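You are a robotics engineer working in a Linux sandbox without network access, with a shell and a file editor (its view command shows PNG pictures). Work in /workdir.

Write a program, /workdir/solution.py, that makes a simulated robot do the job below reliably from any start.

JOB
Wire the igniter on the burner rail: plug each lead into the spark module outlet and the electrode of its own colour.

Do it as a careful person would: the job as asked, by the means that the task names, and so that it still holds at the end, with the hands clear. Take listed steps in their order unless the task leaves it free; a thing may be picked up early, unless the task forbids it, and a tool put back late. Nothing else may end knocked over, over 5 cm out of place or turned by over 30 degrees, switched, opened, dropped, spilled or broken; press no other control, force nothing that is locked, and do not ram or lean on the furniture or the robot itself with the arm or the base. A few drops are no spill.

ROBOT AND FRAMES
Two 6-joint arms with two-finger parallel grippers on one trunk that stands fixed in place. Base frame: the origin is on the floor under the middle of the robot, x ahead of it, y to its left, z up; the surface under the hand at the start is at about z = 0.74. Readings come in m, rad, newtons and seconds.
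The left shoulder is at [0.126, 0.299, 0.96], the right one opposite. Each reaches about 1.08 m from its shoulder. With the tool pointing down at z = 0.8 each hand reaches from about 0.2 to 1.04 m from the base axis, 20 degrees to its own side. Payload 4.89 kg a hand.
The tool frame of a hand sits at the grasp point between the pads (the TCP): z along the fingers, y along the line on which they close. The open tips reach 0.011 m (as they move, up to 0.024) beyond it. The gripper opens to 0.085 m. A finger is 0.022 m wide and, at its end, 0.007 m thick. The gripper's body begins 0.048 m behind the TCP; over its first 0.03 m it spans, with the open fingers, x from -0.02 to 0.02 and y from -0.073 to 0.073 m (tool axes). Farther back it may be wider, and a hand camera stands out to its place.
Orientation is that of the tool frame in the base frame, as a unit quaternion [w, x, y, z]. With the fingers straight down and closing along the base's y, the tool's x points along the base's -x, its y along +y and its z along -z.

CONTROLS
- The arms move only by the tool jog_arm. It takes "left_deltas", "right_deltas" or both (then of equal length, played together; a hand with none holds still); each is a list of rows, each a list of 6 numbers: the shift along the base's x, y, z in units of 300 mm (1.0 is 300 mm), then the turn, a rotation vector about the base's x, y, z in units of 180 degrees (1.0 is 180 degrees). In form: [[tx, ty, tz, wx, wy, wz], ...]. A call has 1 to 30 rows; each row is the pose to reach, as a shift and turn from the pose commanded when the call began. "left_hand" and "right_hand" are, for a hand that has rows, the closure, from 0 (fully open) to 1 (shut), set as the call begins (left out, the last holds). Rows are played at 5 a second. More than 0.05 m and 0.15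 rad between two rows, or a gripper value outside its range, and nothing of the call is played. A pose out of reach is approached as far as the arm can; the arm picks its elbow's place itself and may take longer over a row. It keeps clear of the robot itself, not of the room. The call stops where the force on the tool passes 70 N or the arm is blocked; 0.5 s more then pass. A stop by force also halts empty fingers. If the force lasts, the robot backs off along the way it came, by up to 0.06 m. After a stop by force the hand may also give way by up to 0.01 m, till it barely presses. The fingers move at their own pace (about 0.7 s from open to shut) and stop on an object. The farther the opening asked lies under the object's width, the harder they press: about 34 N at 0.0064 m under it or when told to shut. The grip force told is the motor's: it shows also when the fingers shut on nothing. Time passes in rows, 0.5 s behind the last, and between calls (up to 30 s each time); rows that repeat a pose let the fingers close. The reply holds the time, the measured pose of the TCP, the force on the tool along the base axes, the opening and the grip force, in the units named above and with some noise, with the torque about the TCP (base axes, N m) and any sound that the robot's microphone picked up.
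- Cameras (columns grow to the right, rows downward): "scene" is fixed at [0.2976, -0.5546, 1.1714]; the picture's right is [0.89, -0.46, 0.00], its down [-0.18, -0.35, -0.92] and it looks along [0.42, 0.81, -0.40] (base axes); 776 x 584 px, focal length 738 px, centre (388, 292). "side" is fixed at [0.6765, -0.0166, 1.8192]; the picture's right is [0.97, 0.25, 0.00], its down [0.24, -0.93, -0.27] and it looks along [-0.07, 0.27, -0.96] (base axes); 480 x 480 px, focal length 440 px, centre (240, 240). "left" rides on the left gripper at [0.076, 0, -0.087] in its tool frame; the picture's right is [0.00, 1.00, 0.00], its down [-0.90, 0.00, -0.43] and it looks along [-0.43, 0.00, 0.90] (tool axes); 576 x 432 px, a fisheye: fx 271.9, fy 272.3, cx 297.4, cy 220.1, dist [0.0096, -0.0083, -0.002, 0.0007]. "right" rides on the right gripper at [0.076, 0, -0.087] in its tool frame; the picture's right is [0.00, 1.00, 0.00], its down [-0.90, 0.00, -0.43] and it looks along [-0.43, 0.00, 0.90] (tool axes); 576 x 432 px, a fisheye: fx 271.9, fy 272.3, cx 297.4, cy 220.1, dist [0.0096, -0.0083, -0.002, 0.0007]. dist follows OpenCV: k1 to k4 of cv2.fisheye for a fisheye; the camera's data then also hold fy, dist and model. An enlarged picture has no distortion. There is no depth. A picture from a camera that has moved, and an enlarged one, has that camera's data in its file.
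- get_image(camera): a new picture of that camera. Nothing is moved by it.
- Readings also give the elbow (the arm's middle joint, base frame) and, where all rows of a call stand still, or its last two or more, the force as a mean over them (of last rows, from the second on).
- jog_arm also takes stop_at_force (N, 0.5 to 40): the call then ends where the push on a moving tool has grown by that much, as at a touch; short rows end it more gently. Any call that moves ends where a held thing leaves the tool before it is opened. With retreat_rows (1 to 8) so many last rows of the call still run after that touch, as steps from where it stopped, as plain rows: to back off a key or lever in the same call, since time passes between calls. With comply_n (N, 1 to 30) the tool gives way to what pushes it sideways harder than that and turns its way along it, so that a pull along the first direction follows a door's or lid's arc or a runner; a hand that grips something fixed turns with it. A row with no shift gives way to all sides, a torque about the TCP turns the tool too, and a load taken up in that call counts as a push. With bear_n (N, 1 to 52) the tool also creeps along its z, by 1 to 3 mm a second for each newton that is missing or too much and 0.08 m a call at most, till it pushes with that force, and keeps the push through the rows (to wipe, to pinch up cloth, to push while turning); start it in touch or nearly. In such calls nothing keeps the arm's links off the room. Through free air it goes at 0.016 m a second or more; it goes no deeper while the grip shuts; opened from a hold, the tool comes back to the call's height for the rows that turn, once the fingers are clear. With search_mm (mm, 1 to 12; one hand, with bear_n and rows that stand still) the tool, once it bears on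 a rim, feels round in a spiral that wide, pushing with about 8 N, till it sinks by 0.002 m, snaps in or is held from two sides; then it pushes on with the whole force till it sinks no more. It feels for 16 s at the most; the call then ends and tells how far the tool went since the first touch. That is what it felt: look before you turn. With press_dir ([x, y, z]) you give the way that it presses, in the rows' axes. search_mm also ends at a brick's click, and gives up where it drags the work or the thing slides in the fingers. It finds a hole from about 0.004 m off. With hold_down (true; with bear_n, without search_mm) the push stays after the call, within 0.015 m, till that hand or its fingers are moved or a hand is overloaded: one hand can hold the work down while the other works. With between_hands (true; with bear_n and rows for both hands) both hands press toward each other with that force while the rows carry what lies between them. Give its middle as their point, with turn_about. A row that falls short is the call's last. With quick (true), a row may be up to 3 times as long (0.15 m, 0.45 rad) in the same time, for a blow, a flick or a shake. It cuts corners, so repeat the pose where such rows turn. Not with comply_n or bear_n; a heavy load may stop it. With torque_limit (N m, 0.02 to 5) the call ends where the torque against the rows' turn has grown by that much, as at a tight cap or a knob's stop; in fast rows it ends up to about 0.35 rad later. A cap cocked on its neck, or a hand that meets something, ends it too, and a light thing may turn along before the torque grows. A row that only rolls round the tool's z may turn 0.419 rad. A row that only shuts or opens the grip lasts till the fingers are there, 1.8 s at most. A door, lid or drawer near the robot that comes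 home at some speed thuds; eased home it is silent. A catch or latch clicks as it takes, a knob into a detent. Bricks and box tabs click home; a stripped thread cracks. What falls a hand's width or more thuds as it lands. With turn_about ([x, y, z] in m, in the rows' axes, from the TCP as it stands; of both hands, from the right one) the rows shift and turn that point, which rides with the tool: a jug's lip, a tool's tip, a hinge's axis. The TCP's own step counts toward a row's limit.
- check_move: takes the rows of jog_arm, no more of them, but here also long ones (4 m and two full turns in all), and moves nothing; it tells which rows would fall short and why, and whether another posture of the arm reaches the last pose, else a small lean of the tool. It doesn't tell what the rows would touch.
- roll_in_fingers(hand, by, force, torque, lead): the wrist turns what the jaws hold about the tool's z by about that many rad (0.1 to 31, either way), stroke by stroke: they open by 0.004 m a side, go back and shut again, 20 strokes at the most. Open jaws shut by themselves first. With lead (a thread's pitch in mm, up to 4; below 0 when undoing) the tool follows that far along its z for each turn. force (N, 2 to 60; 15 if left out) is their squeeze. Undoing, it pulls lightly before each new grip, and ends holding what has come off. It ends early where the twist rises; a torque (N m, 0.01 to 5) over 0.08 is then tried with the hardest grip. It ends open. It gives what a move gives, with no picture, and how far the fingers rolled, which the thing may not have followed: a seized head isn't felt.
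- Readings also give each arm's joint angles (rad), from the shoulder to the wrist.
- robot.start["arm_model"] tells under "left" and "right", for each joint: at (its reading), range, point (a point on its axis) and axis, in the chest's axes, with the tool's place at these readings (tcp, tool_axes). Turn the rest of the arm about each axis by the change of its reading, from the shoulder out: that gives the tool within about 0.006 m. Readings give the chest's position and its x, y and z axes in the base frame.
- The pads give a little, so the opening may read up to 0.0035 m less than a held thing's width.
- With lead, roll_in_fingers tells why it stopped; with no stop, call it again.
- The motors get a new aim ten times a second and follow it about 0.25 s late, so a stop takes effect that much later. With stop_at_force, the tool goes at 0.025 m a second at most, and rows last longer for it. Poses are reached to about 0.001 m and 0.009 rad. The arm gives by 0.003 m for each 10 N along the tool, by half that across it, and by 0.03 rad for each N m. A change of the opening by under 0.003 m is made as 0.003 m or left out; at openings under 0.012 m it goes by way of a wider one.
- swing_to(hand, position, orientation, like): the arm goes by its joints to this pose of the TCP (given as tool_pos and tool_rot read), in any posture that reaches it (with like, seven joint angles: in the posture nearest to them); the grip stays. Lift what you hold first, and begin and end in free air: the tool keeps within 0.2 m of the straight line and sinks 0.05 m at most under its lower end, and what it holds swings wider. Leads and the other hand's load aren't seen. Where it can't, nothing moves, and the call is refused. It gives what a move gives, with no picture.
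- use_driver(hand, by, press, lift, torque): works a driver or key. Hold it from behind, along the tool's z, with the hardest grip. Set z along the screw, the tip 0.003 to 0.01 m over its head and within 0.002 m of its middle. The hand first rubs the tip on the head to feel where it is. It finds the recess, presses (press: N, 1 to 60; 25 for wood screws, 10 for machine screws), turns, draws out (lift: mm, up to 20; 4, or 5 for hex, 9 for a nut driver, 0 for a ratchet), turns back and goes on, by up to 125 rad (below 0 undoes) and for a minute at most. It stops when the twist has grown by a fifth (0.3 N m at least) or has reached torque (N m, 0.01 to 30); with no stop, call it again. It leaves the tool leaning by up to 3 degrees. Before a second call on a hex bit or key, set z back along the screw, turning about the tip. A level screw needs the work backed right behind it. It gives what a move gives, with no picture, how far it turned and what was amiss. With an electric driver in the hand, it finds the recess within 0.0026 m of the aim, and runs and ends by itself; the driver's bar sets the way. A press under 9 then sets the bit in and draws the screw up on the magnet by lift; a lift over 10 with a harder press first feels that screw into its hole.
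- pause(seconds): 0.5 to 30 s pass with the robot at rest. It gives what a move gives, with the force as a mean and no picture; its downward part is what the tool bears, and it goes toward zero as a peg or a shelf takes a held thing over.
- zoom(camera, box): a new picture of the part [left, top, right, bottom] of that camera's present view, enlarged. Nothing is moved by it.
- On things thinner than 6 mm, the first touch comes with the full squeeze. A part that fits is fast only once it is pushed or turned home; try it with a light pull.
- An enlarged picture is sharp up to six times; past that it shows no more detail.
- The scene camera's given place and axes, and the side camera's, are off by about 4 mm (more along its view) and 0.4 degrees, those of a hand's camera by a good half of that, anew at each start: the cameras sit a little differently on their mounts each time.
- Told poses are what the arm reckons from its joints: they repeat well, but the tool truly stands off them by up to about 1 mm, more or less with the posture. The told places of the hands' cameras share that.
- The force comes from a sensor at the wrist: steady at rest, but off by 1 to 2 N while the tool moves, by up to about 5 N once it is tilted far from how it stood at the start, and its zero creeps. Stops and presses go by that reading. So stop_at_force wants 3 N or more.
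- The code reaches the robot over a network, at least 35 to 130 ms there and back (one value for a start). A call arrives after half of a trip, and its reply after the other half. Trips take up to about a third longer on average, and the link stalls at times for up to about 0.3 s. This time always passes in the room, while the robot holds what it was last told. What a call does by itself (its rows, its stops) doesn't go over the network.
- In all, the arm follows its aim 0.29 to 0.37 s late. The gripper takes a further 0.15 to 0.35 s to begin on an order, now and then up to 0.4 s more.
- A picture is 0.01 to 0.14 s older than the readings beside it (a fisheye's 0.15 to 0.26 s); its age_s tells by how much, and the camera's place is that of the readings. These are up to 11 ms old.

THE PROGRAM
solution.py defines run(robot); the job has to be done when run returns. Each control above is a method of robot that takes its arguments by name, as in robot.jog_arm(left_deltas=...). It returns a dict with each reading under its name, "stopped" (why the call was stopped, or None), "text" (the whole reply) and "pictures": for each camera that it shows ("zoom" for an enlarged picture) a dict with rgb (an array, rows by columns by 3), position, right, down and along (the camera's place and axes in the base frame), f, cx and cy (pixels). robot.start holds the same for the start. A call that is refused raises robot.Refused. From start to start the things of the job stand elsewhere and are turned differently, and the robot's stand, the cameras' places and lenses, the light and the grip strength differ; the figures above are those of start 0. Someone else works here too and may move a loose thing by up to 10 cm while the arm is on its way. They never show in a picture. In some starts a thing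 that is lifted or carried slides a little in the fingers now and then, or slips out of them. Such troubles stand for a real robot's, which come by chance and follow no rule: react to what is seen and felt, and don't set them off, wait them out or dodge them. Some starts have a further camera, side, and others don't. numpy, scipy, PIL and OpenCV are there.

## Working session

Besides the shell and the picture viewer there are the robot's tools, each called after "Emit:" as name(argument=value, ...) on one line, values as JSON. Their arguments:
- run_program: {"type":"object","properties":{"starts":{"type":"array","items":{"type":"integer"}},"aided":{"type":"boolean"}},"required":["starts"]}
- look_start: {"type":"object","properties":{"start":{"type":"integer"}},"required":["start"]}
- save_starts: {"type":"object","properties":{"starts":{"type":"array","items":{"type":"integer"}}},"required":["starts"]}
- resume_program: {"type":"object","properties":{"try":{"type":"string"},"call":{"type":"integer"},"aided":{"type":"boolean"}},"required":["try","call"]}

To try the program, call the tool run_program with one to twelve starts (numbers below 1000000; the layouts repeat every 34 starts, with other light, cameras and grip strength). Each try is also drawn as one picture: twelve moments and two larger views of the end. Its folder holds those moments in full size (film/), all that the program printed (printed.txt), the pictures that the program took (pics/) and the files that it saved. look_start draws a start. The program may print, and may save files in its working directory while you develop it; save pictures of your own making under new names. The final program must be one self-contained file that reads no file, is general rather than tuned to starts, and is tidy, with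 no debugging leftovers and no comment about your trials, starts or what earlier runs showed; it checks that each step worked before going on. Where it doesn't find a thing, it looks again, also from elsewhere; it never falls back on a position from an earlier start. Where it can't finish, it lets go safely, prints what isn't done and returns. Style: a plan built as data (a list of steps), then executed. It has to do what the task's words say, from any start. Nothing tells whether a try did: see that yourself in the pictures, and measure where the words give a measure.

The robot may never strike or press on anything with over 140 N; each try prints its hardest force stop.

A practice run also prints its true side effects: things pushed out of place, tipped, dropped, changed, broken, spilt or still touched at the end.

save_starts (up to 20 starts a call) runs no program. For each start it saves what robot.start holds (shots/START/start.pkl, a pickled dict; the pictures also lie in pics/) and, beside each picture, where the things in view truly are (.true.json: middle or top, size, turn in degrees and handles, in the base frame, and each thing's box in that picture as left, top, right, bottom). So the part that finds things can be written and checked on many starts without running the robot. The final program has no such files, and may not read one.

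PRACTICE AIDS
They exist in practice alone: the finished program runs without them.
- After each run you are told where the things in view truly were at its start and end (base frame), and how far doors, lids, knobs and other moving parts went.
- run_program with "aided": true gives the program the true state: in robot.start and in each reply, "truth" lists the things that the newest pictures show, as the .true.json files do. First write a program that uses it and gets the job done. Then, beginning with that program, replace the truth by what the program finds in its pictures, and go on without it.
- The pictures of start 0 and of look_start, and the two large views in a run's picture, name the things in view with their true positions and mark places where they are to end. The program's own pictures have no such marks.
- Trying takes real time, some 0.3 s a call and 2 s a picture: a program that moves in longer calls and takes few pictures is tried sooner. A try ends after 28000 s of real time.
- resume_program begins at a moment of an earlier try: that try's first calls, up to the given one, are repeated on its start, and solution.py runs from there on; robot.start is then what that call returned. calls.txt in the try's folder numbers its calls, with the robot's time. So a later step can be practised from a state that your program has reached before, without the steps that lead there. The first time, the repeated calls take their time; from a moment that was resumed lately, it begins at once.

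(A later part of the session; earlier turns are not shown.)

Emit:
run_program(starts=[3400,3435,3471,3507,3542,3577,3612,3647,3682,3717,3752,3788], aided=false)

```text
start 3400: the program ran to its end; ended at 752 s after 394 calls; force stops 0; side effects: none; picture: runs/061_start3400/film.png
truly, at the start (base frame, m): yellow igniter lead middle [0.817, 0.678, 0.746]; yellow plug middle [0.716, 0.719, 0.75], turned -100.0 degrees; yellow plug middle [0.708, 0.672, 0.75], turned -100.0 degrees; blue igniter lead middle [0.798, 0.564, 0.746]; blue plug middle [0.697, 0.605, 0.75], turned -100.0 degrees; blue plug middle [0.689, 0.558, 0.75], turned -100.0 degrees; red igniter lead middle [0.701, 0.002, 0.746]; red plug middle [0.594, 0.026, 0.75], turned -90.0 degrees; red plug middle [0.594, -0.022, 0.75], turned -90.0 degrees; green igniter lead middle [0.701, -0.114, 0.746]; green plug middle [0.594, -0.09, 0.75], turned -90.0 degrees; green plug middle [0.594, -0.138, 0.75], turned -90.0 degrees; second lead tray middle [0.668, -0.056, 0.747], turned -90.0 degrees; burner rail middle [0.726, 0.288, 0.766], turned -80.0 degrees
truly, at the end (base frame, m): yellow igniter lead middle [0.754, 0.257, 0.817]; yellow plug middle [0.726, 0.327, 0.803], turned -137.0 degrees; yellow plug middle [0.671, 0.226, 0.803], turned -74.0 degrees; blue igniter lead middle [0.717, 0.178, 0.805]; blue plug middle [0.753, 0.177, 0.803], turned -121.0 degrees; blue plug middle [0.664, 0.26, 0.803], turned -75.0 degrees; red igniter lead middle [0.729, 0.339, 0.825]; red plug middle [0.659, 0.293, 0.803], turned -70.0 degrees; red plug middle [0.712, 0.402, 0.803], turned -71.0 degrees; green igniter lead middle [0.75, 0.307, 0.833]; green plug middle [0.652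, 0.327, 0.803], turned -81.0 degrees; green plug middle [0.74, 0.252, 0.803], turned 108.0 degrees; burner rail middle [0.726, 0.288, 0.766], turned -80.0 degrees
All four leads are plugged in at both ends.

start 3435: the program ran to its end; ended at 682 s after 357 calls; force stops 0; side effects: none; picture: runs/061_start3435/film.png
truly, at the start (base frame, m): yellow igniter lead middle [0.715, 0.794, 0.746]; yellow plug middle [0.61, 0.821, 0.75], turned -92.0 degrees; yellow plug middle [0.608, 0.773, 0.75], turned -92.0 degrees; blue igniter lead middle [0.711, 0.678, 0.746]; blue plug middle [0.606, 0.705, 0.75], turned -92.0 degrees; blue plug middle [0.604, 0.657, 0.75], turned -92.0 degrees; red igniter lead middle [0.779, 0.088, 0.746]; red plug middle [0.681, 0.136, 0.75], turned -104.0 degrees; red plug middle [0.67, 0.089, 0.75], turned -104.0 degrees; green igniter lead middle [0.751, -0.025, 0.746]; green plug middle [0.654, 0.023, 0.75], turned -104.0 degrees; green plug middle [0.642, -0.024, 0.75], turned -104.0 degrees; second lead tray middle [0.733, 0.039, 0.747], turned -104.0 degrees; burner rail middle [0.67, 0.389, 0.766], turned -97.0 degrees
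truly, at the end (base frame, m): yellow igniter lead middle [0.699, 0.358, 0.825]; yellow plug middle [0.682, 0.426, 0.803], turned -119.0 degrees; yellow plug middle [0.6, 0.346, 0.803], turned -104.0 degrees; blue igniter lead middle [0.676, 0.342, 0.812]; blue plug middle [0.664, 0.275, 0.803], turned -139.0 degrees; blue plug middle [0.603, 0.38, 0.803], turned -105.0 degrees; red igniter lead middle [0.695, 0.429, 0.837]; red plug middle [0.608, 0.414, 0.803], turned -96.0 degrees; red plug middle [0.69, 0.502, 0.803], turned -104.0 degrees; green igniter lead middle [0.698, 0.417, 0.864]; green plug middle [0.612, 0.448, 0.803], turned -92.0 degrees; green plug middle [0.673, 0.351, 0.803], turned -108.0 degrees; burner rail middle [0.67, 0.389, 0.766], turned -97.0 degrees
All four leads are plugged in at both ends.

start 3471: the program ran to its end; ended at 631 s after 355 calls; force stops 0; side effects: none; picture: runs/061_start3471/film.png
truly, at the start (base frame, m): yellow igniter lead middle [0.823, 0.778, 0.746]; yellow plug middle [0.727, 0.83, 0.75], turned -106.0 degrees; yellow plug middle [0.714, 0.784, 0.75], turned -106.0 degrees; blue igniter lead middle [0.79, 0.667, 0.746]; blue plug middle [0.695, 0.719, 0.75], turned -106.0 degrees; blue plug middle [0.682, 0.673, 0.75], turned -106.0 degrees; red igniter lead middle [0.852, 0.106, 0.746]; red plug middle [0.758, 0.161, 0.75], turned -108.0 degrees; red plug middle [0.744, 0.116, 0.75], turned -108.0 degrees; green igniter lead middle [0.817, -0.004, 0.746]; green plug middle [0.723, 0.051, 0.75], turned -108.0 degrees; green plug middle [0.708, 0.005, 0.75], turned -108.0 degrees; burner rail middle [0.713, 0.396, 0.766], turned -89.0 degrees; first lead tray middle [0.775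, 0.731, 0.747], turned -106.0 degrees
truly, at the end (base frame, m): yellow igniter lead middle [0.741, 0.374, 0.82]; yellow plug middle [0.719, 0.434, 0.803], turned -96.0 degrees; yellow plug middle [0.648, 0.345, 0.803], turned -93.0 degrees; blue igniter lead middle [0.721, 0.317, 0.808]; blue plug middle [0.721, 0.282, 0.803], turned -120.0 degrees; blue plug middle [0.648, 0.379, 0.803], turned -82.0 degrees; red igniter lead middle [0.733, 0.442, 0.834]; red plug middle [0.648, 0.413, 0.803], turned -85.0 degrees; red plug middle [0.718, 0.51, 0.803], turned -88.0 degrees; green igniter lead middle [0.735, 0.436, 0.854]; green plug middle [0.647, 0.447, 0.803], turned -88.0 degrees; green plug middle [0.72, 0.358, 0.803], turned -16.0 degrees; burner rail middle [0.713, 0.396, 0.766], turned -89.0 degrees
All four leads are plugged in at both ends.

start 3507: the program ran to its end; ended at 611 s after 341 calls; force stops 0; side effects: none; picture: runs/061_start3507/film.png
truly, at the start (base frame, m): yellow igniter lead middle [0.743, 0.746, 0.746]; yellow plug middle [0.637, 0.772, 0.75], turned -91.0 degrees; yellow plug middle [0.636, 0.724, 0.75], turned -91.0 degrees; blue igniter lead middle [0.741, 0.63, 0.746]; blue plug middle [0.635, 0.656, 0.75], turned -91.0 degrees; blue plug middle [0.634, 0.608, 0.75], turned -91.0 degrees; red igniter lead middle [0.744, 0.123, 0.746]; red plug middle [0.638, 0.15, 0.75], turned -92.0 degrees; red plug middle [0.636, 0.102, 0.75], turned -92.0 degrees; green igniter lead middle [0.74, 0.007, 0.746]; green plug middle [0.634, 0.034, 0.75], turned -92.0 degrees; green plug middle [0.633, -0.014, 0.75], turned -92.0 degrees; second lead tray middle [0.709, 0.066, 0.747], turned -92.0 degrees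; burner rail middle [0.699, 0.376, 0.766], turned -91.0 degrees; first lead tray middle [0.709, 0.689, 0.747], turned -91.0 degrees
truly, at the end (base frame, m): yellow igniter lead middle [0.725, 0.34, 0.824]; yellow plug middle [0.706, 0.414, 0.803], turned -140.0 degrees; yellow plug middle [0.632, 0.327, 0.803], turned -91.0 degrees; blue igniter lead middle [0.703, 0.307, 0.809]; blue plug middle [0.703, 0.262, 0.803], turned -141.0 degrees; blue plug middle [0.633, 0.361, 0.803], turned -90.0 degrees; red igniter lead middle [0.716, 0.416, 0.84]; red plug middle [0.634, 0.395, 0.803], turned -90.0 degrees; red plug middle [0.708, 0.49, 0.803], turned -64.0 degrees; green igniter lead middle [0.723, 0.407, 0.867]; green plug middle [0.635, 0.429, 0.803], turned -90.0 degrees; green plug middle [0.705, 0.338, 0.803], turned -100.0 degrees; burner rail middle [0.699, 0.376, 0.766], turned -91.0 degrees
All four leads are plugged in at both ends.

start 3542: the program ran to its end; ended at 643 s after 363 calls; force stops 0; side effects: none; picture: runs/061_start3542/film.png
truly, at the start (base frame, m): yellow igniter lead middle [0.84, 0.666, 0.746]; yellow plug middle [0.734, 0.688, 0.75], turned -89.0 degrees; yellow plug middle [0.734, 0.64, 0.75], turned -89.0 degrees; blue igniter lead middle [0.842, 0.55, 0.746]; blue plug middle [0.735, 0.572, 0.75], turned -89.0 degrees; blue plug middle [0.736, 0.524, 0.75], turned -89.0 degrees; red igniter lead middle [0.815, 0.028, 0.746]; red plug middle [0.708, 0.051, 0.75], turned -90.0 degrees; red plug middle [0.708, 0.004, 0.75], turned -90.0 degrees; green igniter lead middle [0.814, -0.089, 0.746]; green plug middle [0.708, -0.064, 0.75], turned -90.0 degrees; green plug middle [0.708, -0.113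, 0.75], turned -90.0 degrees; second lead tray middle [0.782, -0.031, 0.747], turned -90.0 degrees; burner rail middle [0.744, 0.295, 0.766], turned -84.0 degrees; first lead tray middle [0.809, 0.607, 0.747], turned -89.0 degrees
truly, at the end (base frame, m): yellow igniter lead middle [0.774, 0.267, 0.818]; yellow plug middle [0.747, 0.333, 0.803], turned -79.0 degrees; yellow plug middle [0.685, 0.237, 0.803], turned -85.0 degrees; blue igniter lead middle [0.766, 0.208, 0.822]; blue plug middle [0.764, 0.182, 0.803], turned -88.0 degrees; blue plug middle [0.681, 0.271, 0.803], turned -86.0 degrees; red igniter lead middle [0.758, 0.338, 0.838]; red plug middle [0.678, 0.305, 0.803], turned -79.0 degrees; red plug middle [0.739, 0.409, 0.803], turned -62.0 degrees; green igniter lead middle [0.766, 0.331, 0.86]; green plug middle [0.674, 0.338, 0.803], turned -74.0 degrees; green plug middle [0.756, 0.258, 0.803], turned -74.0 degrees; burner rail middle [0.744, 0.295, 0.766], turned -84.0 degrees
All four leads are plugged in at both ends.

start 3577: the program ran to its end; ended at 677 s after 377 calls; force stops 0; side effects: none; picture: runs/061_start3577/film.png
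truly, at the start (base frame, m): yellow igniter lead middle [0.791, 0.721, 0.746]; yellow plug middle [0.687, 0.756, 0.75], turned -96.0 degrees; yellow plug middle [0.682, 0.708, 0.75], turned -96.0 degrees; blue igniter lead middle [0.778, 0.605, 0.746]; blue plug middle [0.675, 0.64, 0.75], turned -96.0 degrees; blue plug middle [0.67, 0.593, 0.75], turned -96.0 degrees; red igniter lead middle [0.782, 0.083, 0.746]; red plug middle [0.675, 0.101, 0.75], turned -87.0 degrees; red plug middle [0.677, 0.054, 0.75], turned -87.0 degrees; green igniter lead middle [0.788, -0.033, 0.746]; green plug middle [0.68, -0.014, 0.75], turned -87.0 degrees; green plug middle [0.683, -0.062, 0.75], turned -87.0 degrees; second lead tray middle [0.753, 0.023, 0.747], turned -87.0 degrees; burner rail middle [0.718, 0.342, 0.766], turned -80.0 degrees
truly, at the end (base frame, m): yellow igniter lead middle [0.744, 0.312, 0.815]; yellow plug middle [0.718, 0.381, 0.803], turned -91.0 degrees; yellow plug middle [0.662, 0.281, 0.803], turned -77.0 degrees; blue igniter lead middle [0.726, 0.239, 0.804]; blue plug middle [0.744, 0.231, 0.803], turned -110.0 degrees; blue plug middle [0.657, 0.315, 0.803], turned -88.0 degrees; red igniter lead middle [0.716, 0.412, 0.814]; red plug middle [0.651, 0.348, 0.803], turned -79.0 degrees; red plug middle [0.705, 0.456, 0.803], turned -29.0 degrees; green igniter lead middle [0.737, 0.377, 0.863]; green plug middle [0.645, 0.381, 0.803], turned -84.0 degrees; green plug middle [0.732, 0.306, 0.803], turned -88.0 degrees; burner rail middle [0.718, 0.342, 0.766], turned -80.0 degrees
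All four leads are plugged in at both ends.

start 3612: the program ran to its end; ended at 621 s after 340 calls; force stops 0; side effects: none; picture: runs/061_start3612/film.png
truly, at the start (base frame, m): yellow igniter lead middle [0.786, 0.793, 0.746]; yellow plug middle [0.677, 0.795, 0.75], turned -78.0 degrees; yellow plug middle [0.687, 0.748, 0.75], turned -78.0 degrees; blue igniter lead middle [0.809, 0.679, 0.746]; blue plug middle [0.701, 0.681, 0.75], turned -78.0 degrees; blue plug middle [0.71, 0.634, 0.75], turned -78.0 degrees; red igniter lead middle [0.76, 0.101, 0.746]; red plug middle [0.653, 0.121, 0.75], turned -88.0 degrees; red plug middle [0.654, 0.073, 0.75], turned -88.0 degrees; green igniter lead middle [0.764, -0.015, 0.746]; green plug middle [0.657, 0.005, 0.75], turned -88.0 degrees; green plug middle [0.658, -0.043, 0.75], turned -88.0 degrees; second lead tray middle [0.729, 0.042, 0.747], turned -88.0 degrees; burner rail middle [0.668, 0.384, 0.766], turned -84.0 degrees; first lead tray middle [0.766, 0.729, 0.747], turned -78.0 degrees
truly, at the end (base frame, m): yellow igniter lead middle [0.696, 0.357, 0.815]; yellow plug middle [0.672, 0.423, 0.803], turned -113.0 degrees; yellow plug middle [0.608, 0.327, 0.803], turned -84.0 degrees; blue igniter lead middle [0.639, 0.273, 0.805]; blue plug middle [0.686, 0.271, 0.803], turned -143.0 degrees; blue plug middle [0.605, 0.361, 0.803], turned -84.0 degrees; red igniter lead middle [0.682, 0.427, 0.832]; red plug middle [0.602, 0.395, 0.803], turned -88.0 degrees; red plug middle [0.664, 0.498, 0.803], turned -70.0 degrees; green igniter lead middle [0.696, 0.413, 0.852]; green plug middle [0.599, 0.428, 0.803], turned -85.0 degrees; green plug middle [0.679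, 0.347, 0.803], turned -88.0 degrees; burner rail middle [0.668, 0.384, 0.766], turned -84.0 degrees
All four leads are plugged in at both ends.

start 3647: the program ran to its end; ended at 623 s after 345 calls; force stops 0; side effects: none; picture: runs/061_start3647/film.png
truly, at the start (base frame, m): yellow igniter lead middle [0.827, 0.731, 0.746]; yellow plug middle [0.719, 0.749, 0.75], turned -87.0 degrees; yellow plug middle [0.722, 0.701, 0.75], turned -87.0 degrees; blue igniter lead middle [0.833, 0.616, 0.746]; blue plug middle [0.726, 0.633, 0.75], turned -87.0 degrees; blue plug middle [0.729, 0.585, 0.75], turned -87.0 degrees; red igniter lead middle [0.81, 0.084, 0.746]; red plug middle [0.701, 0.087, 0.75], turned -79.0 degrees; red plug middle [0.71, 0.04, 0.75], turned -79.0 degrees; green igniter lead middle [0.832, -0.03, 0.746]; green plug middle [0.723, -0.027, 0.75], turned -79.0 degrees; green plug middle [0.732, -0.074, 0.75], turned -79.0 degrees; second lead tray middle [0.789, 0.021, 0.747], turned -79.0 degrees; burner rail middle [0.702, 0.347, 0.766], turned -83.0 degrees
truly, at the end (base frame, m): yellow igniter lead middle [0.732, 0.316, 0.823]; yellow plug middle [0.704, 0.385, 0.803], turned -123.0 degrees; yellow plug middle [0.643, 0.288, 0.803], turned -81.0 degrees; blue igniter lead middle [0.715, 0.275, 0.809]; blue plug middle [0.722, 0.234, 0.803], turned -127.0 degrees; blue plug middle [0.639, 0.322, 0.803], turned -80.0 degrees; red igniter lead middle [0.714, 0.389, 0.837]; red plug middle [0.635, 0.356, 0.803], turned -88.0 degrees; red plug middle [0.695, 0.461, 0.803], turned -56.0 degrees; green igniter lead middle [0.722, 0.382, 0.863]; green plug middle [0.631, 0.39, 0.803], turned -89.0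 degrees; green plug middle [0.713, 0.31, 0.803], turned -74.0 degrees; burner rail middle [0.702, 0.347, 0.766], turned -83.0 degrees
All four leads are plugged in at both ends.

start 3682: the program ran to its end; ended at 655 s after 365 calls; force stops 0; side effects: none; picture: runs/061_start3682/film.png
truly, at the start (base frame, m): yellow igniter lead middle [0.749, 0.796, 0.746]; yellow plug middle [0.647, 0.832, 0.75], turned -97.0 degrees; yellow plug middle [0.641, 0.785, 0.75], turned -97.0 degrees; blue igniter lead middle [0.735, 0.681, 0.746]; blue plug middle [0.632, 0.717, 0.75], turned -97.0 degrees; blue plug middle [0.626, 0.67, 0.75], turned -97.0 degrees; red igniter lead middle [0.747, 0.119, 0.746]; red plug middle [0.644, 0.154, 0.75], turned -96.0 degrees; red plug middle [0.639, 0.107, 0.75], turned -97.0 degrees; green igniter lead middle [0.734, 0.003, 0.746]; green plug middle [0.631, 0.039, 0.75], turned -96.0 degrees; green plug middle [0.625, -0.009, 0.75], turned -97.0 degrees; second lead tray middle [0.708, 0.065, 0.747], turned -97.0 degrees
truly, at the end (base frame, m): yellow igniter lead middle [0.781, 0.349, 0.832]; yellow plug middle [0.755, 0.422, 0.803], turned -138.0 degrees; yellow plug middle [0.687, 0.33, 0.803], turned -90.0 degrees; blue igniter lead middle [0.764, 0.341, 0.812]; blue plug middle [0.762, 0.27, 0.803], turned -125.0 degrees; blue plug middle [0.686, 0.364, 0.803], turned -90.0 degrees; red igniter lead middle [0.765, 0.426, 0.845]; red plug middle [0.684, 0.398, 0.803], turned -85.0 degrees; red plug middle [0.752, 0.498, 0.803], turned -40.0 degrees; green igniter lead middle [0.773, 0.417, 0.861]; green plug middle [0.683, 0.432, 0.803], turned -86.0 degrees; green plug middle [0.759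, 0.346, 0.803], turned -79.0 degrees; burner rail middle [0.75, 0.384, 0.766], turned -87.0 degrees
All four leads are plugged in at both ends.

start 3717: the program ran to its end; ended at 707 s after 368 calls; force stops 0; side effects: none; picture: runs/061_start3717/film.png
truly, at the start (base frame, m): yellow igniter lead middle [0.742, 0.81, 0.746]; yellow plug middle [0.633, 0.808, 0.75], turned -77.0 degrees; yellow plug middle [0.644, 0.762, 0.75], turned -77.0 degrees; blue igniter lead middle [0.768, 0.697, 0.746]; blue plug middle [0.659, 0.695, 0.75], turned -77.0 degrees; blue plug middle [0.67, 0.649, 0.75], turned -77.0 degrees; red igniter lead middle [0.771, 0.129, 0.746]; red plug middle [0.662, 0.128, 0.75], turned -77.0 degrees; red plug middle [0.673, 0.081, 0.75], turned -77.0 degrees; green igniter lead middle [0.797, 0.015, 0.746]; green plug middle [0.688, 0.015, 0.75], turned -77.0 degrees; green plug middle [0.699, -0.032, 0.75], turned -77.0 degrees; second lead tray middle [0.753, 0.065, 0.747], turned -77.0 degrees; burner rail middle [0.683, 0.396, 0.766], turned -95.0 degrees
truly, at the end (base frame, m): yellow igniter lead middle [0.706, 0.362, 0.819]; yellow plug middle [0.693, 0.434, 0.803], turned -138.0 degrees; yellow plug middle [0.613, 0.351, 0.803], turned -101.0 degrees; blue igniter lead middle [0.683, 0.336, 0.805]; blue plug middle [0.679, 0.282, 0.803], turned -146.0 degrees; blue plug middle [0.616, 0.385, 0.803], turned -102.0 degrees; red igniter lead middle [0.703, 0.436, 0.831]; red plug middle [0.619, 0.419, 0.803], turned -102.0 degrees; red plug middle [0.7, 0.509, 0.803], turned -87.0 degrees; green igniter lead middle [0.697, 0.445, 0.842]; green plug middle [0.622, 0.453, 0.803], turned -96.0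 degrees; green plug middle [0.686, 0.358, 0.803], turned 128.0 degrees; burner rail middle [0.683, 0.396, 0.766], turned -95.0 degrees
All four leads are plugged in at both ends.

start 3752: the program ran to its end; ended at 646 s after 344 calls; force stops 0; side effects: none; picture: runs/061_start3752/film.png
truly, at the start (base frame, m): yellow igniter lead middle [0.75, 0.778, 0.746]; yellow plug middle [0.652, 0.827, 0.75], turned -104.0 degrees; yellow plug middle [0.641, 0.78, 0.75], turned -104.0 degrees; blue igniter lead middle [0.722, 0.666, 0.746]; blue plug middle [0.624, 0.714, 0.75], turned -104.0 degrees; blue plug middle [0.613, 0.668, 0.75], turned -104.0 degrees; red igniter lead middle [0.759, 0.1, 0.746]; red plug middle [0.659, 0.145, 0.75], turned -102.0 degrees; red plug middle [0.649, 0.098, 0.75], turned -102.0 degrees; green igniter lead middle [0.734, -0.014, 0.746]; green plug middle [0.635, 0.032, 0.75], turned -102.0 degrees; green plug middle [0.625, -0.015, 0.75], turned -102.0 degrees; second lead tray middle [0.715, 0.05, 0.747], turned -102.0 degrees
truly, at the end (base frame, m): yellow igniter lead middle [0.696, 0.358, 0.819]; yellow plug middle [0.682, 0.425, 0.803], turned -128.0 degrees; yellow plug middle [0.601, 0.344, 0.803], turned -95.0 degrees; blue igniter lead middle [0.673, 0.315, 0.81]; blue plug middle [0.666, 0.274, 0.803], turned -121.0 degrees; blue plug middle [0.604, 0.378, 0.803], turned -103.0 degrees; red igniter lead middle [0.694, 0.427, 0.836]; red plug middle [0.608, 0.412, 0.803], turned -94.0 degrees; red plug middle [0.69, 0.501, 0.803], turned -127.0 degrees; green igniter lead middle [0.702, 0.421, 0.851]; green plug middle [0.612, 0.446, 0.803], turned -97.0 degrees; green plug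 middle [0.674, 0.349, 0.803], turned -90.0 degrees; burner rail middle [0.671, 0.388, 0.766], turned -96.0 degrees
All four leads are plugged in at both ends.

start 3788: the program ran to its end; ended at 641 s after 355 calls; force stops 0; side effects: none; picture: runs/061_start3788/film.png
truly, at the start (base frame, m): yellow igniter lead middle [0.826, 0.763, 0.746]; yellow plug middle [0.724, 0.801, 0.75], turned -98.0 degrees; yellow plug middle [0.717, 0.753, 0.75], turned -98.0 degrees; blue igniter lead middle [0.81, 0.648, 0.746]; blue plug middle [0.708, 0.686, 0.75], turned -98.0 degrees; blue plug middle [0.701, 0.638, 0.75], turned -98.0 degrees; red igniter lead middle [0.762, 0.122, 0.746]; red plug middle [0.653, 0.112, 0.75], turned -72.0 degrees; red plug middle [0.668, 0.067, 0.75], turned -72.0 degrees; green igniter lead middle [0.797, 0.011, 0.746]; green plug middle [0.689, 0.002, 0.75], turned -72.0 degrees; green plug middle [0.703, -0.044, 0.75], turned -72.0 degrees; burner rail middle [0.671, 0.394, 0.766], turned -94.0 degrees; second lead tray middle [0.749, 0.057, 0.747], turned -72.0 degrees
truly, at the end (base frame, m): yellow igniter lead middle [0.695, 0.361, 0.816]; yellow plug middle [0.681, 0.431, 0.803], turned -103.0 degrees; yellow plug middle [0.602, 0.348, 0.803], turned -97.0 degrees; blue igniter lead middle [0.674, 0.3, 0.818]; blue plug middle [0.67, 0.28, 0.803], turned -109.0 degrees; blue plug middle [0.605, 0.382, 0.803], turned -87.0 degrees; red igniter lead middle [0.692, 0.432, 0.838]; red plug middle [0.608, 0.416, 0.803], turned -85.0 degrees; red plug middle [0.687, 0.507, 0.803], turned -139.0 degrees; green igniter lead middle [0.696, 0.421, 0.865]; green plug middle [0.61, 0.45, 0.803],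 turned -95.0 degrees; green plug middle [0.676, 0.355, 0.803], turned -157.0 degrees; burner rail middle [0.671, 0.394, 0.766], turned -94.0 degrees
All four leads are plugged in at both ends.
```

Emit:
run_program(starts=[3824,3859,3895,3930,3965,4000,4035,4070,4105,4140,4177,4214], aided=false)

```text
start 3824: the program ran to its end; ended at 845 s after 431 calls; force stops 0; side effects: none; picture: runs/062_start3824/film.png
truly, at the start (base frame, m): yellow igniter lead middle [0.729, 0.673, 0.746]; yellow plug middle [0.629, 0.718, 0.75], turned -101.0 degrees; yellow plug middle [0.619, 0.671, 0.75], turned -101.0 degrees; blue igniter lead middle [0.705, 0.56, 0.746]; blue plug middle [0.606, 0.604, 0.75], turned -101.0 degrees; blue plug middle [0.596, 0.557, 0.75], turned -101.0 degrees; red igniter lead middle [0.744, 0.002, 0.746]; red plug middle [0.635, 0.006, 0.75], turned -79.0 degrees; red plug middle [0.644, -0.041, 0.75], turned -79.0 degrees; green igniter lead middle [0.765, -0.112, 0.746]; green plug middle [0.656, -0.108, 0.75], turned -79.0 degrees; green plug middle [0.665, -0.155, 0.75], turned -79.0 degrees; first lead tray middle [0.685, 0.623, 0.747], turned -101.0 degrees; second lead tray middle [0.723, -0.061, 0.747], turned -79.0 degrees; burner rail middle [0.693, 0.283, 0.766], turned -92.0 degrees
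truly, at the end (base frame, m): yellow igniter lead middle [0.714, 0.248, 0.823]; yellow plug middle [0.701, 0.321, 0.803], turned -95.0 degrees; yellow plug middle [0.626, 0.234, 0.803], turned -97.0 degrees; blue igniter lead middle [0.66, 0.172, 0.807]; blue plug middle [0.627, 0.268, 0.803], turned -98.0 degrees; blue plug middle [0.696, 0.169, 0.803], turned 84.0 degrees; red igniter lead middle [0.702, 0.364, 0.814]; red plug middle [0.628, 0.302, 0.803], turned -89.0 degrees; red plug middle [0.703, 0.397, 0.803], turned -66.0 degrees; green igniter lead middle [0.719, 0.316, 0.857]; green plug middle [0.629, 0.336, 0.803], turned -91.0 degrees; green plug middle [0.699, 0.244, 0.803], turned -43.0 degrees; burner rail middle [0.693, 0.283, 0.766], turned -92.0 degrees
blue electrode: the fingers shut to 0.0000 m, not to 0.013 m
All four leads are plugged in at both ends.

start 3859: the program ran to its end; ended at 654 s after 368 calls; force stops 0; side effects: none; picture: runs/062_start3859/film.png
truly, at the start (base frame, m): yellow igniter lead middle [0.76, 0.682, 0.746]; yellow plug middle [0.652, 0.694, 0.75], turned -84.0 degrees; yellow plug middle [0.657, 0.646, 0.75], turned -84.0 degrees; blue igniter lead middle [0.773, 0.567, 0.746]; blue plug middle [0.665, 0.579, 0.75], turned -84.0 degrees; blue plug middle [0.67, 0.531, 0.75], turned -84.0 degrees; red igniter lead middle [0.73, 0.011, 0.746]; red plug middle [0.621, 0.01, 0.75], turned -77.0 degrees; red plug middle [0.632, -0.036, 0.75], turned -77.0 degrees; green igniter lead middle [0.756, -0.102, 0.746]; green plug middle [0.647, -0.103, 0.75], turned -77.0 degrees; green plug middle [0.658, -0.149, 0.75], turned -77.0 degrees; second lead tray middle [0.711, -0.053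, 0.747], turned -77.0 degrees; first lead tray middle [0.734, 0.621, 0.747], turned -84.0 degrees; burner rail middle [0.742, 0.3, 0.766], turned -89.0 degrees
truly, at the end (base frame, m): yellow igniter lead middle [0.767, 0.26, 0.828]; yellow plug middle [0.749, 0.338, 0.803], turned -128.0 degrees; yellow plug middle [0.677, 0.248, 0.803], turned -99.0 degrees; blue igniter lead middle [0.749, 0.234, 0.806]; blue plug middle [0.75, 0.186, 0.803], turned -141.0 degrees; blue plug middle [0.677, 0.282, 0.803], turned -96.0 degrees; red igniter lead middle [0.759, 0.343, 0.847]; red plug middle [0.677, 0.316, 0.803], turned -89.0 degrees; red plug middle [0.748, 0.414, 0.803], turned -60.0 degrees; green igniter lead middle [0.765, 0.327, 0.868]; green plug middle [0.676, 0.35, 0.803], turned -94.0 degrees; green plug middle [0.75, 0.262, 0.803], turned -93.0 degrees; burner rail middle [0.742, 0.3, 0.766], turned -89.0 degrees
All four leads are plugged in at both ends.

start 3895: the program ran to its end; ended at 610 s after 345 calls; force stops 0; side effects: none; picture: runs/062_start3895/film.png
truly, at the start (base frame, m): yellow igniter lead middle [0.717, 0.785, 0.746]; yellow plug middle [0.608, 0.79, 0.75], turned -80.0 degrees; yellow plug middle [0.616, 0.743, 0.75], turned -80.0 degrees; blue igniter lead middle [0.737, 0.671, 0.746]; blue plug middle [0.628, 0.676, 0.75], turned -80.0 degrees; blue plug middle [0.637, 0.628, 0.75], turned -80.0 degrees; red igniter lead middle [0.746, 0.1, 0.746]; red plug middle [0.64, 0.126, 0.75], turned -91.0 degrees; red plug middle [0.639, 0.078, 0.75], turned -91.0 degrees; green igniter lead middle [0.743, -0.016, 0.746]; green plug middle [0.638, 0.01, 0.75], turned -91.0 degrees; green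 plug middle [0.637, -0.038, 0.75], turned -91.0 degrees; burner rail middle [0.669, 0.383, 0.766], turned -84.0 degrees; second lead tray middle [0.712, 0.043, 0.747], turned -91.0 degrees
truly, at the end (base frame, m): yellow igniter lead middle [0.698, 0.352, 0.817]; yellow plug middle [0.672, 0.421, 0.803], turned -126.0 degrees; yellow plug middle [0.61, 0.325, 0.803], turned -83.0 degrees; blue igniter lead middle [0.691, 0.3, 0.822]; blue plug middle [0.689, 0.27, 0.803], turned -92.0 degrees; blue plug middle [0.606, 0.359, 0.803], turned -87.0 degrees; red igniter lead middle [0.682, 0.425, 0.836]; red plug middle [0.603, 0.393, 0.803], turned -80.0 degrees; red plug middle [0.664, 0.497, 0.803], turned -66.0 degrees; green igniter lead middle [0.69, 0.417, 0.862]; green plug middle [0.599, 0.426, 0.803], turned -85.0 degrees; green plug middle [0.681, 0.346, 0.803], turned -74.0 degrees; burner rail middle [0.669, 0.383, 0.766], turned -84.0 degrees
All four leads are plugged in at both ends.

start 3930: the program ran to its end; ended at 639 s after 357 calls; force stops 0; side effects: none; picture: runs/062_start3930/film.png
truly, at the start (base frame, m): yellow igniter lead middle [0.704, 0.754, 0.746]; yellow plug middle [0.595, 0.761, 0.75], turned -81.0 degrees; yellow plug middle [0.603, 0.713, 0.75], turned -81.0 degrees; blue igniter lead middle [0.722, 0.64, 0.746]; blue plug middle [0.614, 0.646, 0.75], turned -81.0 degrees; blue plug middle [0.621, 0.599, 0.75], turned -81.0 degrees; red igniter lead middle [0.761, 0.095, 0.746]; red plug middle [0.659, 0.135, 0.75], turned -99.0 degrees; red plug middle [0.652, 0.087, 0.75], turned -99.0 degrees; green igniter lead middle [0.743, -0.02, 0.746]; green plug middle [0.641, 0.02, 0.75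], turned -99.0 degrees; green plug middle [0.634, -0.027, 0.75], turned -99.0 degrees; second lead tray middle [0.72, 0.043, 0.747], turned -99.0 degrees
truly, at the end (base frame, m): yellow igniter lead middle [0.779, 0.338, 0.83]; yellow plug middle [0.758, 0.412, 0.803], turned -136.0 degrees; yellow plug middle [0.687, 0.322, 0.803], turned -89.0 degrees; blue igniter lead middle [0.761, 0.33, 0.814]; blue plug middle [0.759, 0.26, 0.803], turned -131.0 degrees; blue plug middle [0.686, 0.356, 0.803], turned -85.0 degrees; red igniter lead middle [0.767, 0.415, 0.843]; red plug middle [0.686, 0.39, 0.803], turned -84.0 degrees; red plug middle [0.757, 0.488, 0.803], turned -46.0 degrees; green igniter lead middle [0.776, 0.406, 0.86]; green plug middle [0.686, 0.424, 0.803], turned -96.0 degrees; green plug middle [0.759, 0.336, 0.803], turned -80.0 degrees; burner rail middle [0.751, 0.374, 0.766], turned -89.0 degrees
All four leads are plugged in at both ends.

start 3965: the program ran to its end; ended at 606 s after 337 calls; force stops 0; side effects: none; picture: runs/062_start3965/film.png
truly, at the start (base frame, m): yellow igniter lead middle [0.707, 0.801, 0.746]; yellow plug middle [0.6, 0.821, 0.75], turned -88.0 degrees; yellow plug middle [0.601, 0.774, 0.75], turned -88.0 degrees; blue igniter lead middle [0.71, 0.685, 0.746]; blue plug middle [0.603, 0.706, 0.75], turned -88.0 degrees; blue plug middle [0.605, 0.658, 0.75], turned -88.0 degrees; red igniter lead middle [0.722, 0.122, 0.746]; red plug middle [0.616, 0.146, 0.75], turned -90.0 degrees; red plug middle [0.616, 0.098, 0.75], turned -90.0 degrees; green igniter lead middle [0.722, 0.006, 0.746]; green plug middle [0.616, 0.03, 0.75], turned -90.0 degrees; green plug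 middle [0.615, -0.018, 0.75], turned -90.0 degrees; second lead tray middle [0.69, 0.064, 0.747], turned -90.0 degrees; burner rail middle [0.706, 0.392, 0.766], turned -80.0 degrees; first lead tray middle [0.676, 0.742, 0.747], turned -88.0 degrees
truly, at the end (base frame, m): yellow igniter lead middle [0.733, 0.36, 0.817]; yellow plug middle [0.706, 0.43, 0.803], turned -133.0 degrees; yellow plug middle [0.651, 0.33, 0.803], turned -81.0 degrees; blue igniter lead middle [0.729, 0.316, 0.809]; blue plug middle [0.733, 0.281, 0.803], turned -102.0 degrees; blue plug middle [0.645, 0.364, 0.803], turned -84.0 degrees; red igniter lead middle [0.713, 0.441, 0.833]; red plug middle [0.639, 0.397, 0.803], turned -77.0 degrees; red plug middle [0.693, 0.505, 0.803], turned -49.0 degrees; green igniter lead middle [0.726, 0.43, 0.852]; green plug middle [0.633, 0.431, 0.803], turned -83.0 degrees; green plug middle [0.72, 0.355, 0.803], turned -58.0 degrees; burner rail middle [0.706, 0.392, 0.766], turned -80.0 degrees
All four leads are plugged in at both ends.

start 4000: the program ran to its end; ended at 737 s after 395 calls; force stops 0; side effects: none; picture: runs/062_start4000/film.png
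truly, at the start (base frame, m): yellow igniter lead middle [0.796, 0.723, 0.746]; yellow plug middle [0.709, 0.788, 0.75], turned -114.0 degrees; yellow plug middle [0.689, 0.745, 0.75], turned -114.0 degrees; blue igniter lead middle [0.748, 0.618, 0.746]; blue plug middle [0.661, 0.683, 0.75], turned -114.0 degrees; blue plug middle [0.642, 0.639, 0.75], turned -114.0 degrees; red igniter lead middle [0.822, 0.094, 0.746]; red plug middle [0.714, 0.108, 0.75], turned -85.0 degrees; red plug middle [0.717, 0.061, 0.75], turned -85.0 degrees; green igniter lead middle [0.831, -0.022, 0.746]; green plug middle [0.723, -0.007, 0.75], turned -85.0 degrees; green plug middle [0.727, -0.055, 0.75], turned -85.0 degrees; second lead tray middle [0.794, 0.033, 0.747], turned -85.0 degrees
truly, at the end (base frame, m): yellow igniter lead middle [0.788, 0.305, 0.828]; yellow plug middle [0.763, 0.374, 0.803], turned -137.0 degrees; yellow plug middle [0.692, 0.283, 0.803], turned -92.0 degrees; blue igniter lead middle [0.77, 0.291, 0.812]; blue plug middle [0.766, 0.222, 0.803], turned -132.0 degrees; blue plug middle [0.692, 0.317, 0.803], turned -97.0 degrees; red igniter lead middle [0.773, 0.381, 0.84]; red plug middle [0.691, 0.351, 0.803], turned -83.0 degrees; red plug middle [0.761, 0.449, 0.803], turned -66.0 degrees; green igniter lead middle [0.778, 0.366, 0.869]; green plug middle [0.691, 0.385, 0.803], turned -95.0 degrees; green plug middle [0.765, 0.297, 0.803], turned -99.0 degrees; burner rail middle [0.757, 0.335, 0.766], turned -89.0 degrees
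All four leads are plugged in at both ends.

start 4035: the program ran to its end; ended at 626 s after 344 calls; force stops 0; side effects: none; picture: runs/062_start4035/film.png
truly, at the start (base frame, m): yellow igniter lead middle [0.736, 0.76, 0.746]; yellow plug middle [0.627, 0.757, 0.75], turned -76.0 degrees; yellow plug middle [0.639, 0.711, 0.75], turned -76.0 degrees; blue igniter lead middle [0.764, 0.648, 0.746]; blue plug middle [0.655, 0.645, 0.75], turned -76.0 degrees; blue plug middle [0.667, 0.598, 0.75], turned -76.0 degrees; red igniter lead middle [0.772, 0.053, 0.746]; red plug middle [0.663, 0.047, 0.75], turned -75.0 degrees; red plug middle [0.675, 0.001, 0.75], turned -75.0 degrees; green igniter lead middle [0.802, -0.059, 0.746]; green plug middle [0.693, -0.064, 0.75], turned -75.0 degrees; green plug middle [0.706, -0.111, 0.75], turned -75.0 degrees; second lead tray middle [0.756, -0.012, 0.747], turned -75.0 degrees
truly, at the end (base frame, m): yellow igniter lead middle [0.756, 0.307, 0.828]; yellow plug middle [0.734, 0.378, 0.803], turned -112.0 degrees; yellow plug middle [0.669, 0.283, 0.803], turned -88.0 degrees; blue igniter lead middle [0.748, 0.268, 0.808]; blue plug middle [0.746, 0.226, 0.803], turned -92.0 degrees; blue plug middle [0.666, 0.317, 0.803], turned -88.0 degrees; red igniter lead middle [0.738, 0.411, 0.814]; red plug middle [0.664, 0.351, 0.803], turned -83.0 degrees; red plug middle [0.728, 0.454, 0.803], turned -48.0 degrees; green igniter lead middle [0.753, 0.369, 0.864]; green plug middle [0.661, 0.385, 0.803], turned -87.0 degrees; green plug middle [0.74, 0.302, 0.803], turned -99.0 degrees; burner rail middle [0.73, 0.339, 0.766], turned -85.0 degrees
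All four leads are plugged in at both ends.

start 4070: the program ran to its end; ended at 637 s after 360 calls; force stops 0; side effects: none; picture: runs/062_start4070/film.png
truly, at the start (base frame, m): yellow igniter lead middle [0.827, 0.675, 0.746]; yellow plug middle [0.72, 0.699, 0.75], turned -90.0 degrees; yellow plug middle [0.72, 0.651, 0.75], turned -90.0 degrees; blue igniter lead middle [0.827, 0.559, 0.746]; blue plug middle [0.72, 0.583, 0.75], turned -90.0 degrees; blue plug middle [0.72, 0.535, 0.75], turned -90.0 degrees; red igniter lead middle [0.783, 0.019, 0.746]; red plug middle [0.682, 0.061, 0.75], turned -100.0 degrees; red plug middle [0.674, 0.014, 0.75], turned -100.0 degrees; green igniter lead middle [0.763, -0.095, 0.746]; green plug middle [0.662, -0.053, 0.75], turned -100.0 degrees; green plug middle [0.654, -0.101, 0.75], turned -100.0 degrees; second lead tray middle [0.741, -0.033, 0.747], turned -100.0 degrees; burner rail middle [0.728, 0.294, 0.766], turned -97.0 degrees
truly, at the end (base frame, m): yellow igniter lead middle [0.747, 0.258, 0.818]; yellow plug middle [0.74, 0.331, 0.803], turned -143.0 degrees; yellow plug middle [0.657, 0.252, 0.803], turned -94.0 degrees; blue igniter lead middle [0.733, 0.22, 0.81]; blue plug middle [0.721, 0.18, 0.803], turned -105.0 degrees; blue plug middle [0.661, 0.286, 0.803], turned -94.0 degrees; red igniter lead middle [0.749, 0.329, 0.837]; red plug middle [0.666, 0.319, 0.803], turned -95.0 degrees; red plug middle [0.749, 0.407, 0.803], turned -133.0 degrees; green igniter lead middle [0.757, 0.325, 0.861]; green plug middle [0.67, 0.353, 0.803], turned -95.0 degrees; green plug middle [0.73, 0.256, 0.803], turned -90.0 degrees; burner rail middle [0.728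, 0.294, 0.766], turned -97.0 degrees
All four leads are plugged in at both ends.

start 4105: the program ran to its end; ended at 623 s after 341 calls; force stops 0; side effects: none; picture: runs/062_start4105/film.png
truly, at the start (base frame, m): yellow igniter lead middle [0.825, 0.772, 0.746]; yellow plug middle [0.725, 0.815, 0.75], turned -101.0 degrees; yellow plug middle [0.716, 0.768, 0.75], turned -101.0 degrees; blue igniter lead middle [0.803, 0.658, 0.746]; blue plug middle [0.703, 0.702, 0.75], turned -101.0 degrees; blue plug middle [0.694, 0.654, 0.75], turned -101.0 degrees; red igniter lead middle [0.743, 0.1, 0.746]; red plug middle [0.642, 0.14, 0.75], turned -99.0 degrees; red plug middle [0.634, 0.093, 0.75], turned -99.0 degrees; green igniter lead middle [0.725, -0.014, 0.746]; green plug middle [0.624, 0.026, 0.75], turned -99.0 degrees; green plug middle [0.617, -0.022, 0.75], turned -99.0 degrees; second lead tray middle [0.702, 0.048, 0.747], turned -99.0 degrees; burner rail middle [0.709, 0.384, 0.766], turned -88.0 degrees
truly, at the end (base frame, m): yellow igniter lead middle [0.734, 0.352, 0.819]; yellow plug middle [0.714, 0.422, 0.803], turned -93.0 degrees; yellow plug middle [0.646, 0.33, 0.803], turned -89.0 degrees; blue igniter lead middle [0.698, 0.279, 0.807]; blue plug middle [0.721, 0.27, 0.803], turned -118.0 degrees; blue plug middle [0.645, 0.364, 0.803], turned -89.0 degrees; red igniter lead middle [0.723, 0.437, 0.827]; red plug middle [0.643, 0.398, 0.803], turned -88.0 degrees; red plug middle [0.711, 0.498, 0.803], turned -62.0 degrees; green igniter lead middle [0.732, 0.417, 0.859]; green plug middle [0.642, 0.432, 0.803], turned -93.0 degrees; green plug middle [0.718, 0.346, 0.803], turned -79.0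 degrees; burner rail middle [0.709, 0.384, 0.766], turned -88.0 degrees
All four leads are plugged in at both ends.

start 4140: the program ran to its end; ended at 613 s after 337 calls; force stops 0; side effects: none; picture: runs/062_start4140/film.png
truly, at the start (base frame, m): yellow igniter lead middle [0.744, 0.757, 0.746]; yellow plug middle [0.642, 0.795, 0.75], turned -98.0 degrees; yellow plug middle [0.635, 0.748, 0.75], turned -98.0 degrees; blue igniter lead middle [0.727, 0.642, 0.746]; blue plug middle [0.625, 0.681, 0.75], turned -98.0 degrees; blue plug middle [0.619, 0.633, 0.75], turned -98.0 degrees; red igniter lead middle [0.77, 0.133, 0.746]; red plug middle [0.663, 0.156, 0.75], turned -90.0 degrees; red plug middle [0.664, 0.108, 0.75], turned -90.0 degrees; green igniter lead middle [0.77, 0.017, 0.746]; green plug middle [0.664, 0.04, 0.75], turned -90.0 degrees; green plug middle [0.664, -0.008, 0.75], turned -90.0 degrees; second lead tray middle [0.738, 0.074, 0.747], turned -90.0 degrees; burner rail middle [0.693, 0.382, 0.766], turned -93.0 degrees; first lead tray middle [0.703, 0.704, 0.747], turned -98.0 degrees
truly, at the end (base frame, m): yellow igniter lead middle [0.72, 0.345, 0.83]; yellow plug middle [0.702, 0.42, 0.803], turned -132.0 degrees; yellow plug middle [0.625, 0.334, 0.803], turned -94.0 degrees; blue igniter lead middle [0.702, 0.329, 0.816]; blue plug middle [0.694, 0.268, 0.803], turned -136.0 degrees; blue plug middle [0.627, 0.369, 0.803], turned -92.0 degrees; red igniter lead middle [0.713, 0.421, 0.839]; red plug middle [0.629, 0.403, 0.803], turned -93.0 degrees; red plug middle [0.706, 0.495, 0.803], turned -98.0 degrees; green igniter lead middle [0.718, 0.411, 0.867]; green plug middle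 [0.631, 0.436, 0.803], turned -84.0 degrees; green plug middle [0.698, 0.344, 0.803], turned -99.0 degrees; burner rail middle [0.693, 0.382, 0.766], turned -93.0 degrees
All four leads are plugged in at both ends.

start 4177: the program ran to its end; ended at 685 s after 369 calls; force stops 0; side effects: none; picture: runs/062_start4177/film.png
truly, at the start (base frame, m): yellow igniter lead middle [0.833, 0.684, 0.746]; yellow plug middle [0.724, 0.687, 0.75], turned -79.0 degrees; yellow plug middle [0.733, 0.64, 0.75], turned -79.0 degrees; blue igniter lead middle [0.855, 0.57, 0.746]; blue plug middle [0.746, 0.573, 0.75], turned -79.0 degrees; blue plug middle [0.755, 0.526, 0.75], turned -79.0 degrees; red igniter lead middle [0.719, -0.006, 0.746]; red plug middle [0.614, 0.022, 0.75], turned -92.0 degrees; red plug middle [0.612, -0.026, 0.75], turned -92.0 degrees; green igniter lead middle [0.714, -0.122, 0.746]; green plug middle [0.609, -0.094, 0.75], turned -92.0 degrees; green plug middle [0.607, -0.142, 0.75], turned -92.0 degrees; second lead tray middle [0.684, -0.063, 0.747], turned -92.0 degrees
truly, at the end (base frame, m): yellow igniter lead middle [0.759, 0.262, 0.817]; yellow plug middle [0.75, 0.335, 0.803], turned -144.0 degrees; yellow plug middle [0.67, 0.253, 0.803], turned -95.0 degrees; blue igniter lead middle [0.742, 0.22, 0.809]; blue plug middle [0.736, 0.184, 0.803], turned -102.0 degrees; blue plug middle [0.673, 0.287, 0.803], turned -96.0 degrees; red igniter lead middle [0.759, 0.349, 0.826]; red plug middle [0.676, 0.321, 0.803], turned -87.0 degrees; red plug middle [0.757, 0.411, 0.803], turned -59.0 degrees; green igniter lead middle [0.765, 0.323, 0.868]; green plug middle [0.679, 0.355, 0.803], turned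 -102.0 degrees; green plug middle [0.743, 0.26, 0.803], turned -95.0 degrees; burner rail middle [0.74, 0.298, 0.766], turned -95.0 degrees
All four leads are plugged in at both ends.

start 4214: the program ran to its end; ended at 674 s after 367 calls; force stops 0; side effects: none; picture: runs/062_start4214/film.png
truly, at the start (base frame, m): yellow igniter lead middle [0.753, 0.776, 0.746]; yellow plug middle [0.655, 0.825, 0.75], turned -104.0 degrees; yellow plug middle [0.644, 0.779, 0.75], turned -104.0 degrees; blue igniter lead middle [0.724, 0.664, 0.746]; blue plug middle [0.627, 0.713, 0.75], turned -104.0 degrees; blue plug middle [0.616, 0.666, 0.75], turned -104.0 degrees; red igniter lead middle [0.808, 0.128, 0.746]; red plug middle [0.706, 0.167, 0.75], turned -99.0 degrees; red plug middle [0.699, 0.12, 0.75], turned -99.0 degrees; green igniter lead middle [0.79, 0.013, 0.746]; green plug middle [0.688, 0.053, 0.75], turned -99.0 degrees; green plug middle [0.681, 0.005, 0.75], turned -99.0 degrees; second lead tray middle [0.767, 0.075, 0.747], turned -99.0 degrees; first lead tray middle [0.707, 0.728, 0.747], turned -104.0 degrees; burner rail middle [0.714, 0.4, 0.766], turned -92.0 degrees
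truly, at the end (base frame, m): yellow igniter lead middle [0.737, 0.367, 0.815]; yellow plug middle [0.722, 0.438, 0.803], turned -135.0 degrees; yellow plug middle [0.647, 0.352, 0.803], turned -91.0 degrees; blue igniter lead middle [0.724, 0.326, 0.808]; blue plug middle [0.717, 0.286, 0.803], turned -87.0 degrees; blue plug middle [0.648, 0.386, 0.803], turned -95.0 degrees; red igniter lead middle [0.732, 0.438, 0.838]; red plug middle [0.65, 0.42, 0.803], turned -84.0 degrees; red plug middle [0.725, 0.514, 0.803], turned -139.0 degrees; green igniter lead middle [0.739, 0.431, 0.865]; green plug middle [0.651, 0.454, 0.803], turned -93.0 degrees; green plug middle [0.72, 0.362, 0.803], turned -101.0 degrees; burner rail middle [0.714, 0.4, 0.766], turned -92.0 degrees
All four leads are plugged in at both ends.
```

```bash
cd /workdir && python - <<'E'
import glob,cv2,numpy as np
tiles=[]
ds=sorted(glob.glob('runs/059_start*')+glob.glob('runs/061_start*')+glob.glob('runs/062_start*'))
for d in ds:
    f=sorted(glob.glob(d+'/pics/*_zoom.png'))[-1]
    im=cv2.imread(f); h=im.shape[0]
    im=cv2.resize(im[int(.33*h):int(.88*h),int(.08*h):int(.92*h)],(275,180),interpolation=cv2.INTER_AREA)
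    cv2.putText(im,d.split('start')[1],(3,14),0,0.5,(255,255,255),2)
    tiles.append(im)
cv2.imwrite('dev/ends_final.png',np.vstack([np.hstack(tiles[i:i+6]) for i in range(0,36,6)]))
print(len(ds))
E
md5sum solution.py runs/059_start2141/solution.py runs/062_start4214/solution.py; cat runs/059*/printed.txt runs/061*/printed.txt runs/062*/printed.txt | sort | uniq -c
grep -nE "open\(|pickle|truth|_DEV|imwrite|TODO|start [0-9]" solution.py; awk 'length>120' solution.py; grep -n "#" solution.py | cut -c1-150 | grep -v -- "------"
```

```text
36
5b4fa1fb1e62fa4af5a027db802bc31c  solution.py
5b4fa1fb1e62fa4af5a027db802bc31c  runs/059_start2141/solution.py
5b4fa1fb1e62fa4af5a027db802bc31c  runs/062_start4214/solution.py
     36 All four leads are plugged in at both ends.
      1 blue electrode: the fingers shut to 0.0000 m, not to 0.013 m
      1 green electrode: the fingers met something above the plug
21:# The rail in its own axes: x from the outlets to the burners, z up from the sockets' mouths.
32:# A plug's outline as (distance behind the body's front face, radius) for its three parts.
39:# The gripper: its pads' half width, and how far their tips reach past the TCP when nearly shut.
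43:FIRM_BITE = 0.004  # least depth of a grasp that can push a plug home
44:CORD_GRASPS = ((0.008, 0.002), (0.005, 0.001), (0.003, 0.0))  # depth and room, from the surest on
47:PUSH_PITCH = 1.18  # greatest pitch at which the camera stays off the table while a plug is pushed in
49:CRUISE = 0.17  # height over the table at which the TCP passes over lying cords
50:LOOP_HEIGHT = 0.1  # how much higher a plugged-in cord may stand
51:LEAN_SHARES = (1.0, 0.75, 0.4, 0.0)  # where the arm is too folded or stretched up there, the fingers lean less
52:HOVER = 0.06  # height of a carried pin over the sockets
53:GIVE = 0.00033  # the least that the arm gives for each newton of a press
54:TOUCH = 0.001  # how far into a floor the fingertips may aim, as they stop at a touch
56:EASY_REACH, CORD_REACH = 0.25, 0.3  # how far a plug is laid from its lead's other end: with ease, at most
115:        # All channels are cut off at the same level, so that what is overexposed stays white.
303:    # Only broad stretches count, as a white skirting board may seem to join the table.
658:        # The force reading drifts as the tool tilts, so a guarded tilt is made in short calls.
726:JAWS = grid(*[np.linspace(-PAD, PAD, 12)] * 2, np.linspace(0.0, FINGERTIP, 12))  # points between the pads
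1079:        pressing = Pose(home.position - 0.012 * UP, yaw, home.pitch + 0.09)  # the arm gives under the push
1185:        # One picture tells the plug's distance less well than the grasp does.
1287:        margin = EDGE_MARGIN * (1 if self.arm.gap > BODY_RADIUS else 2)  # a plug that is held by its cord swings
```

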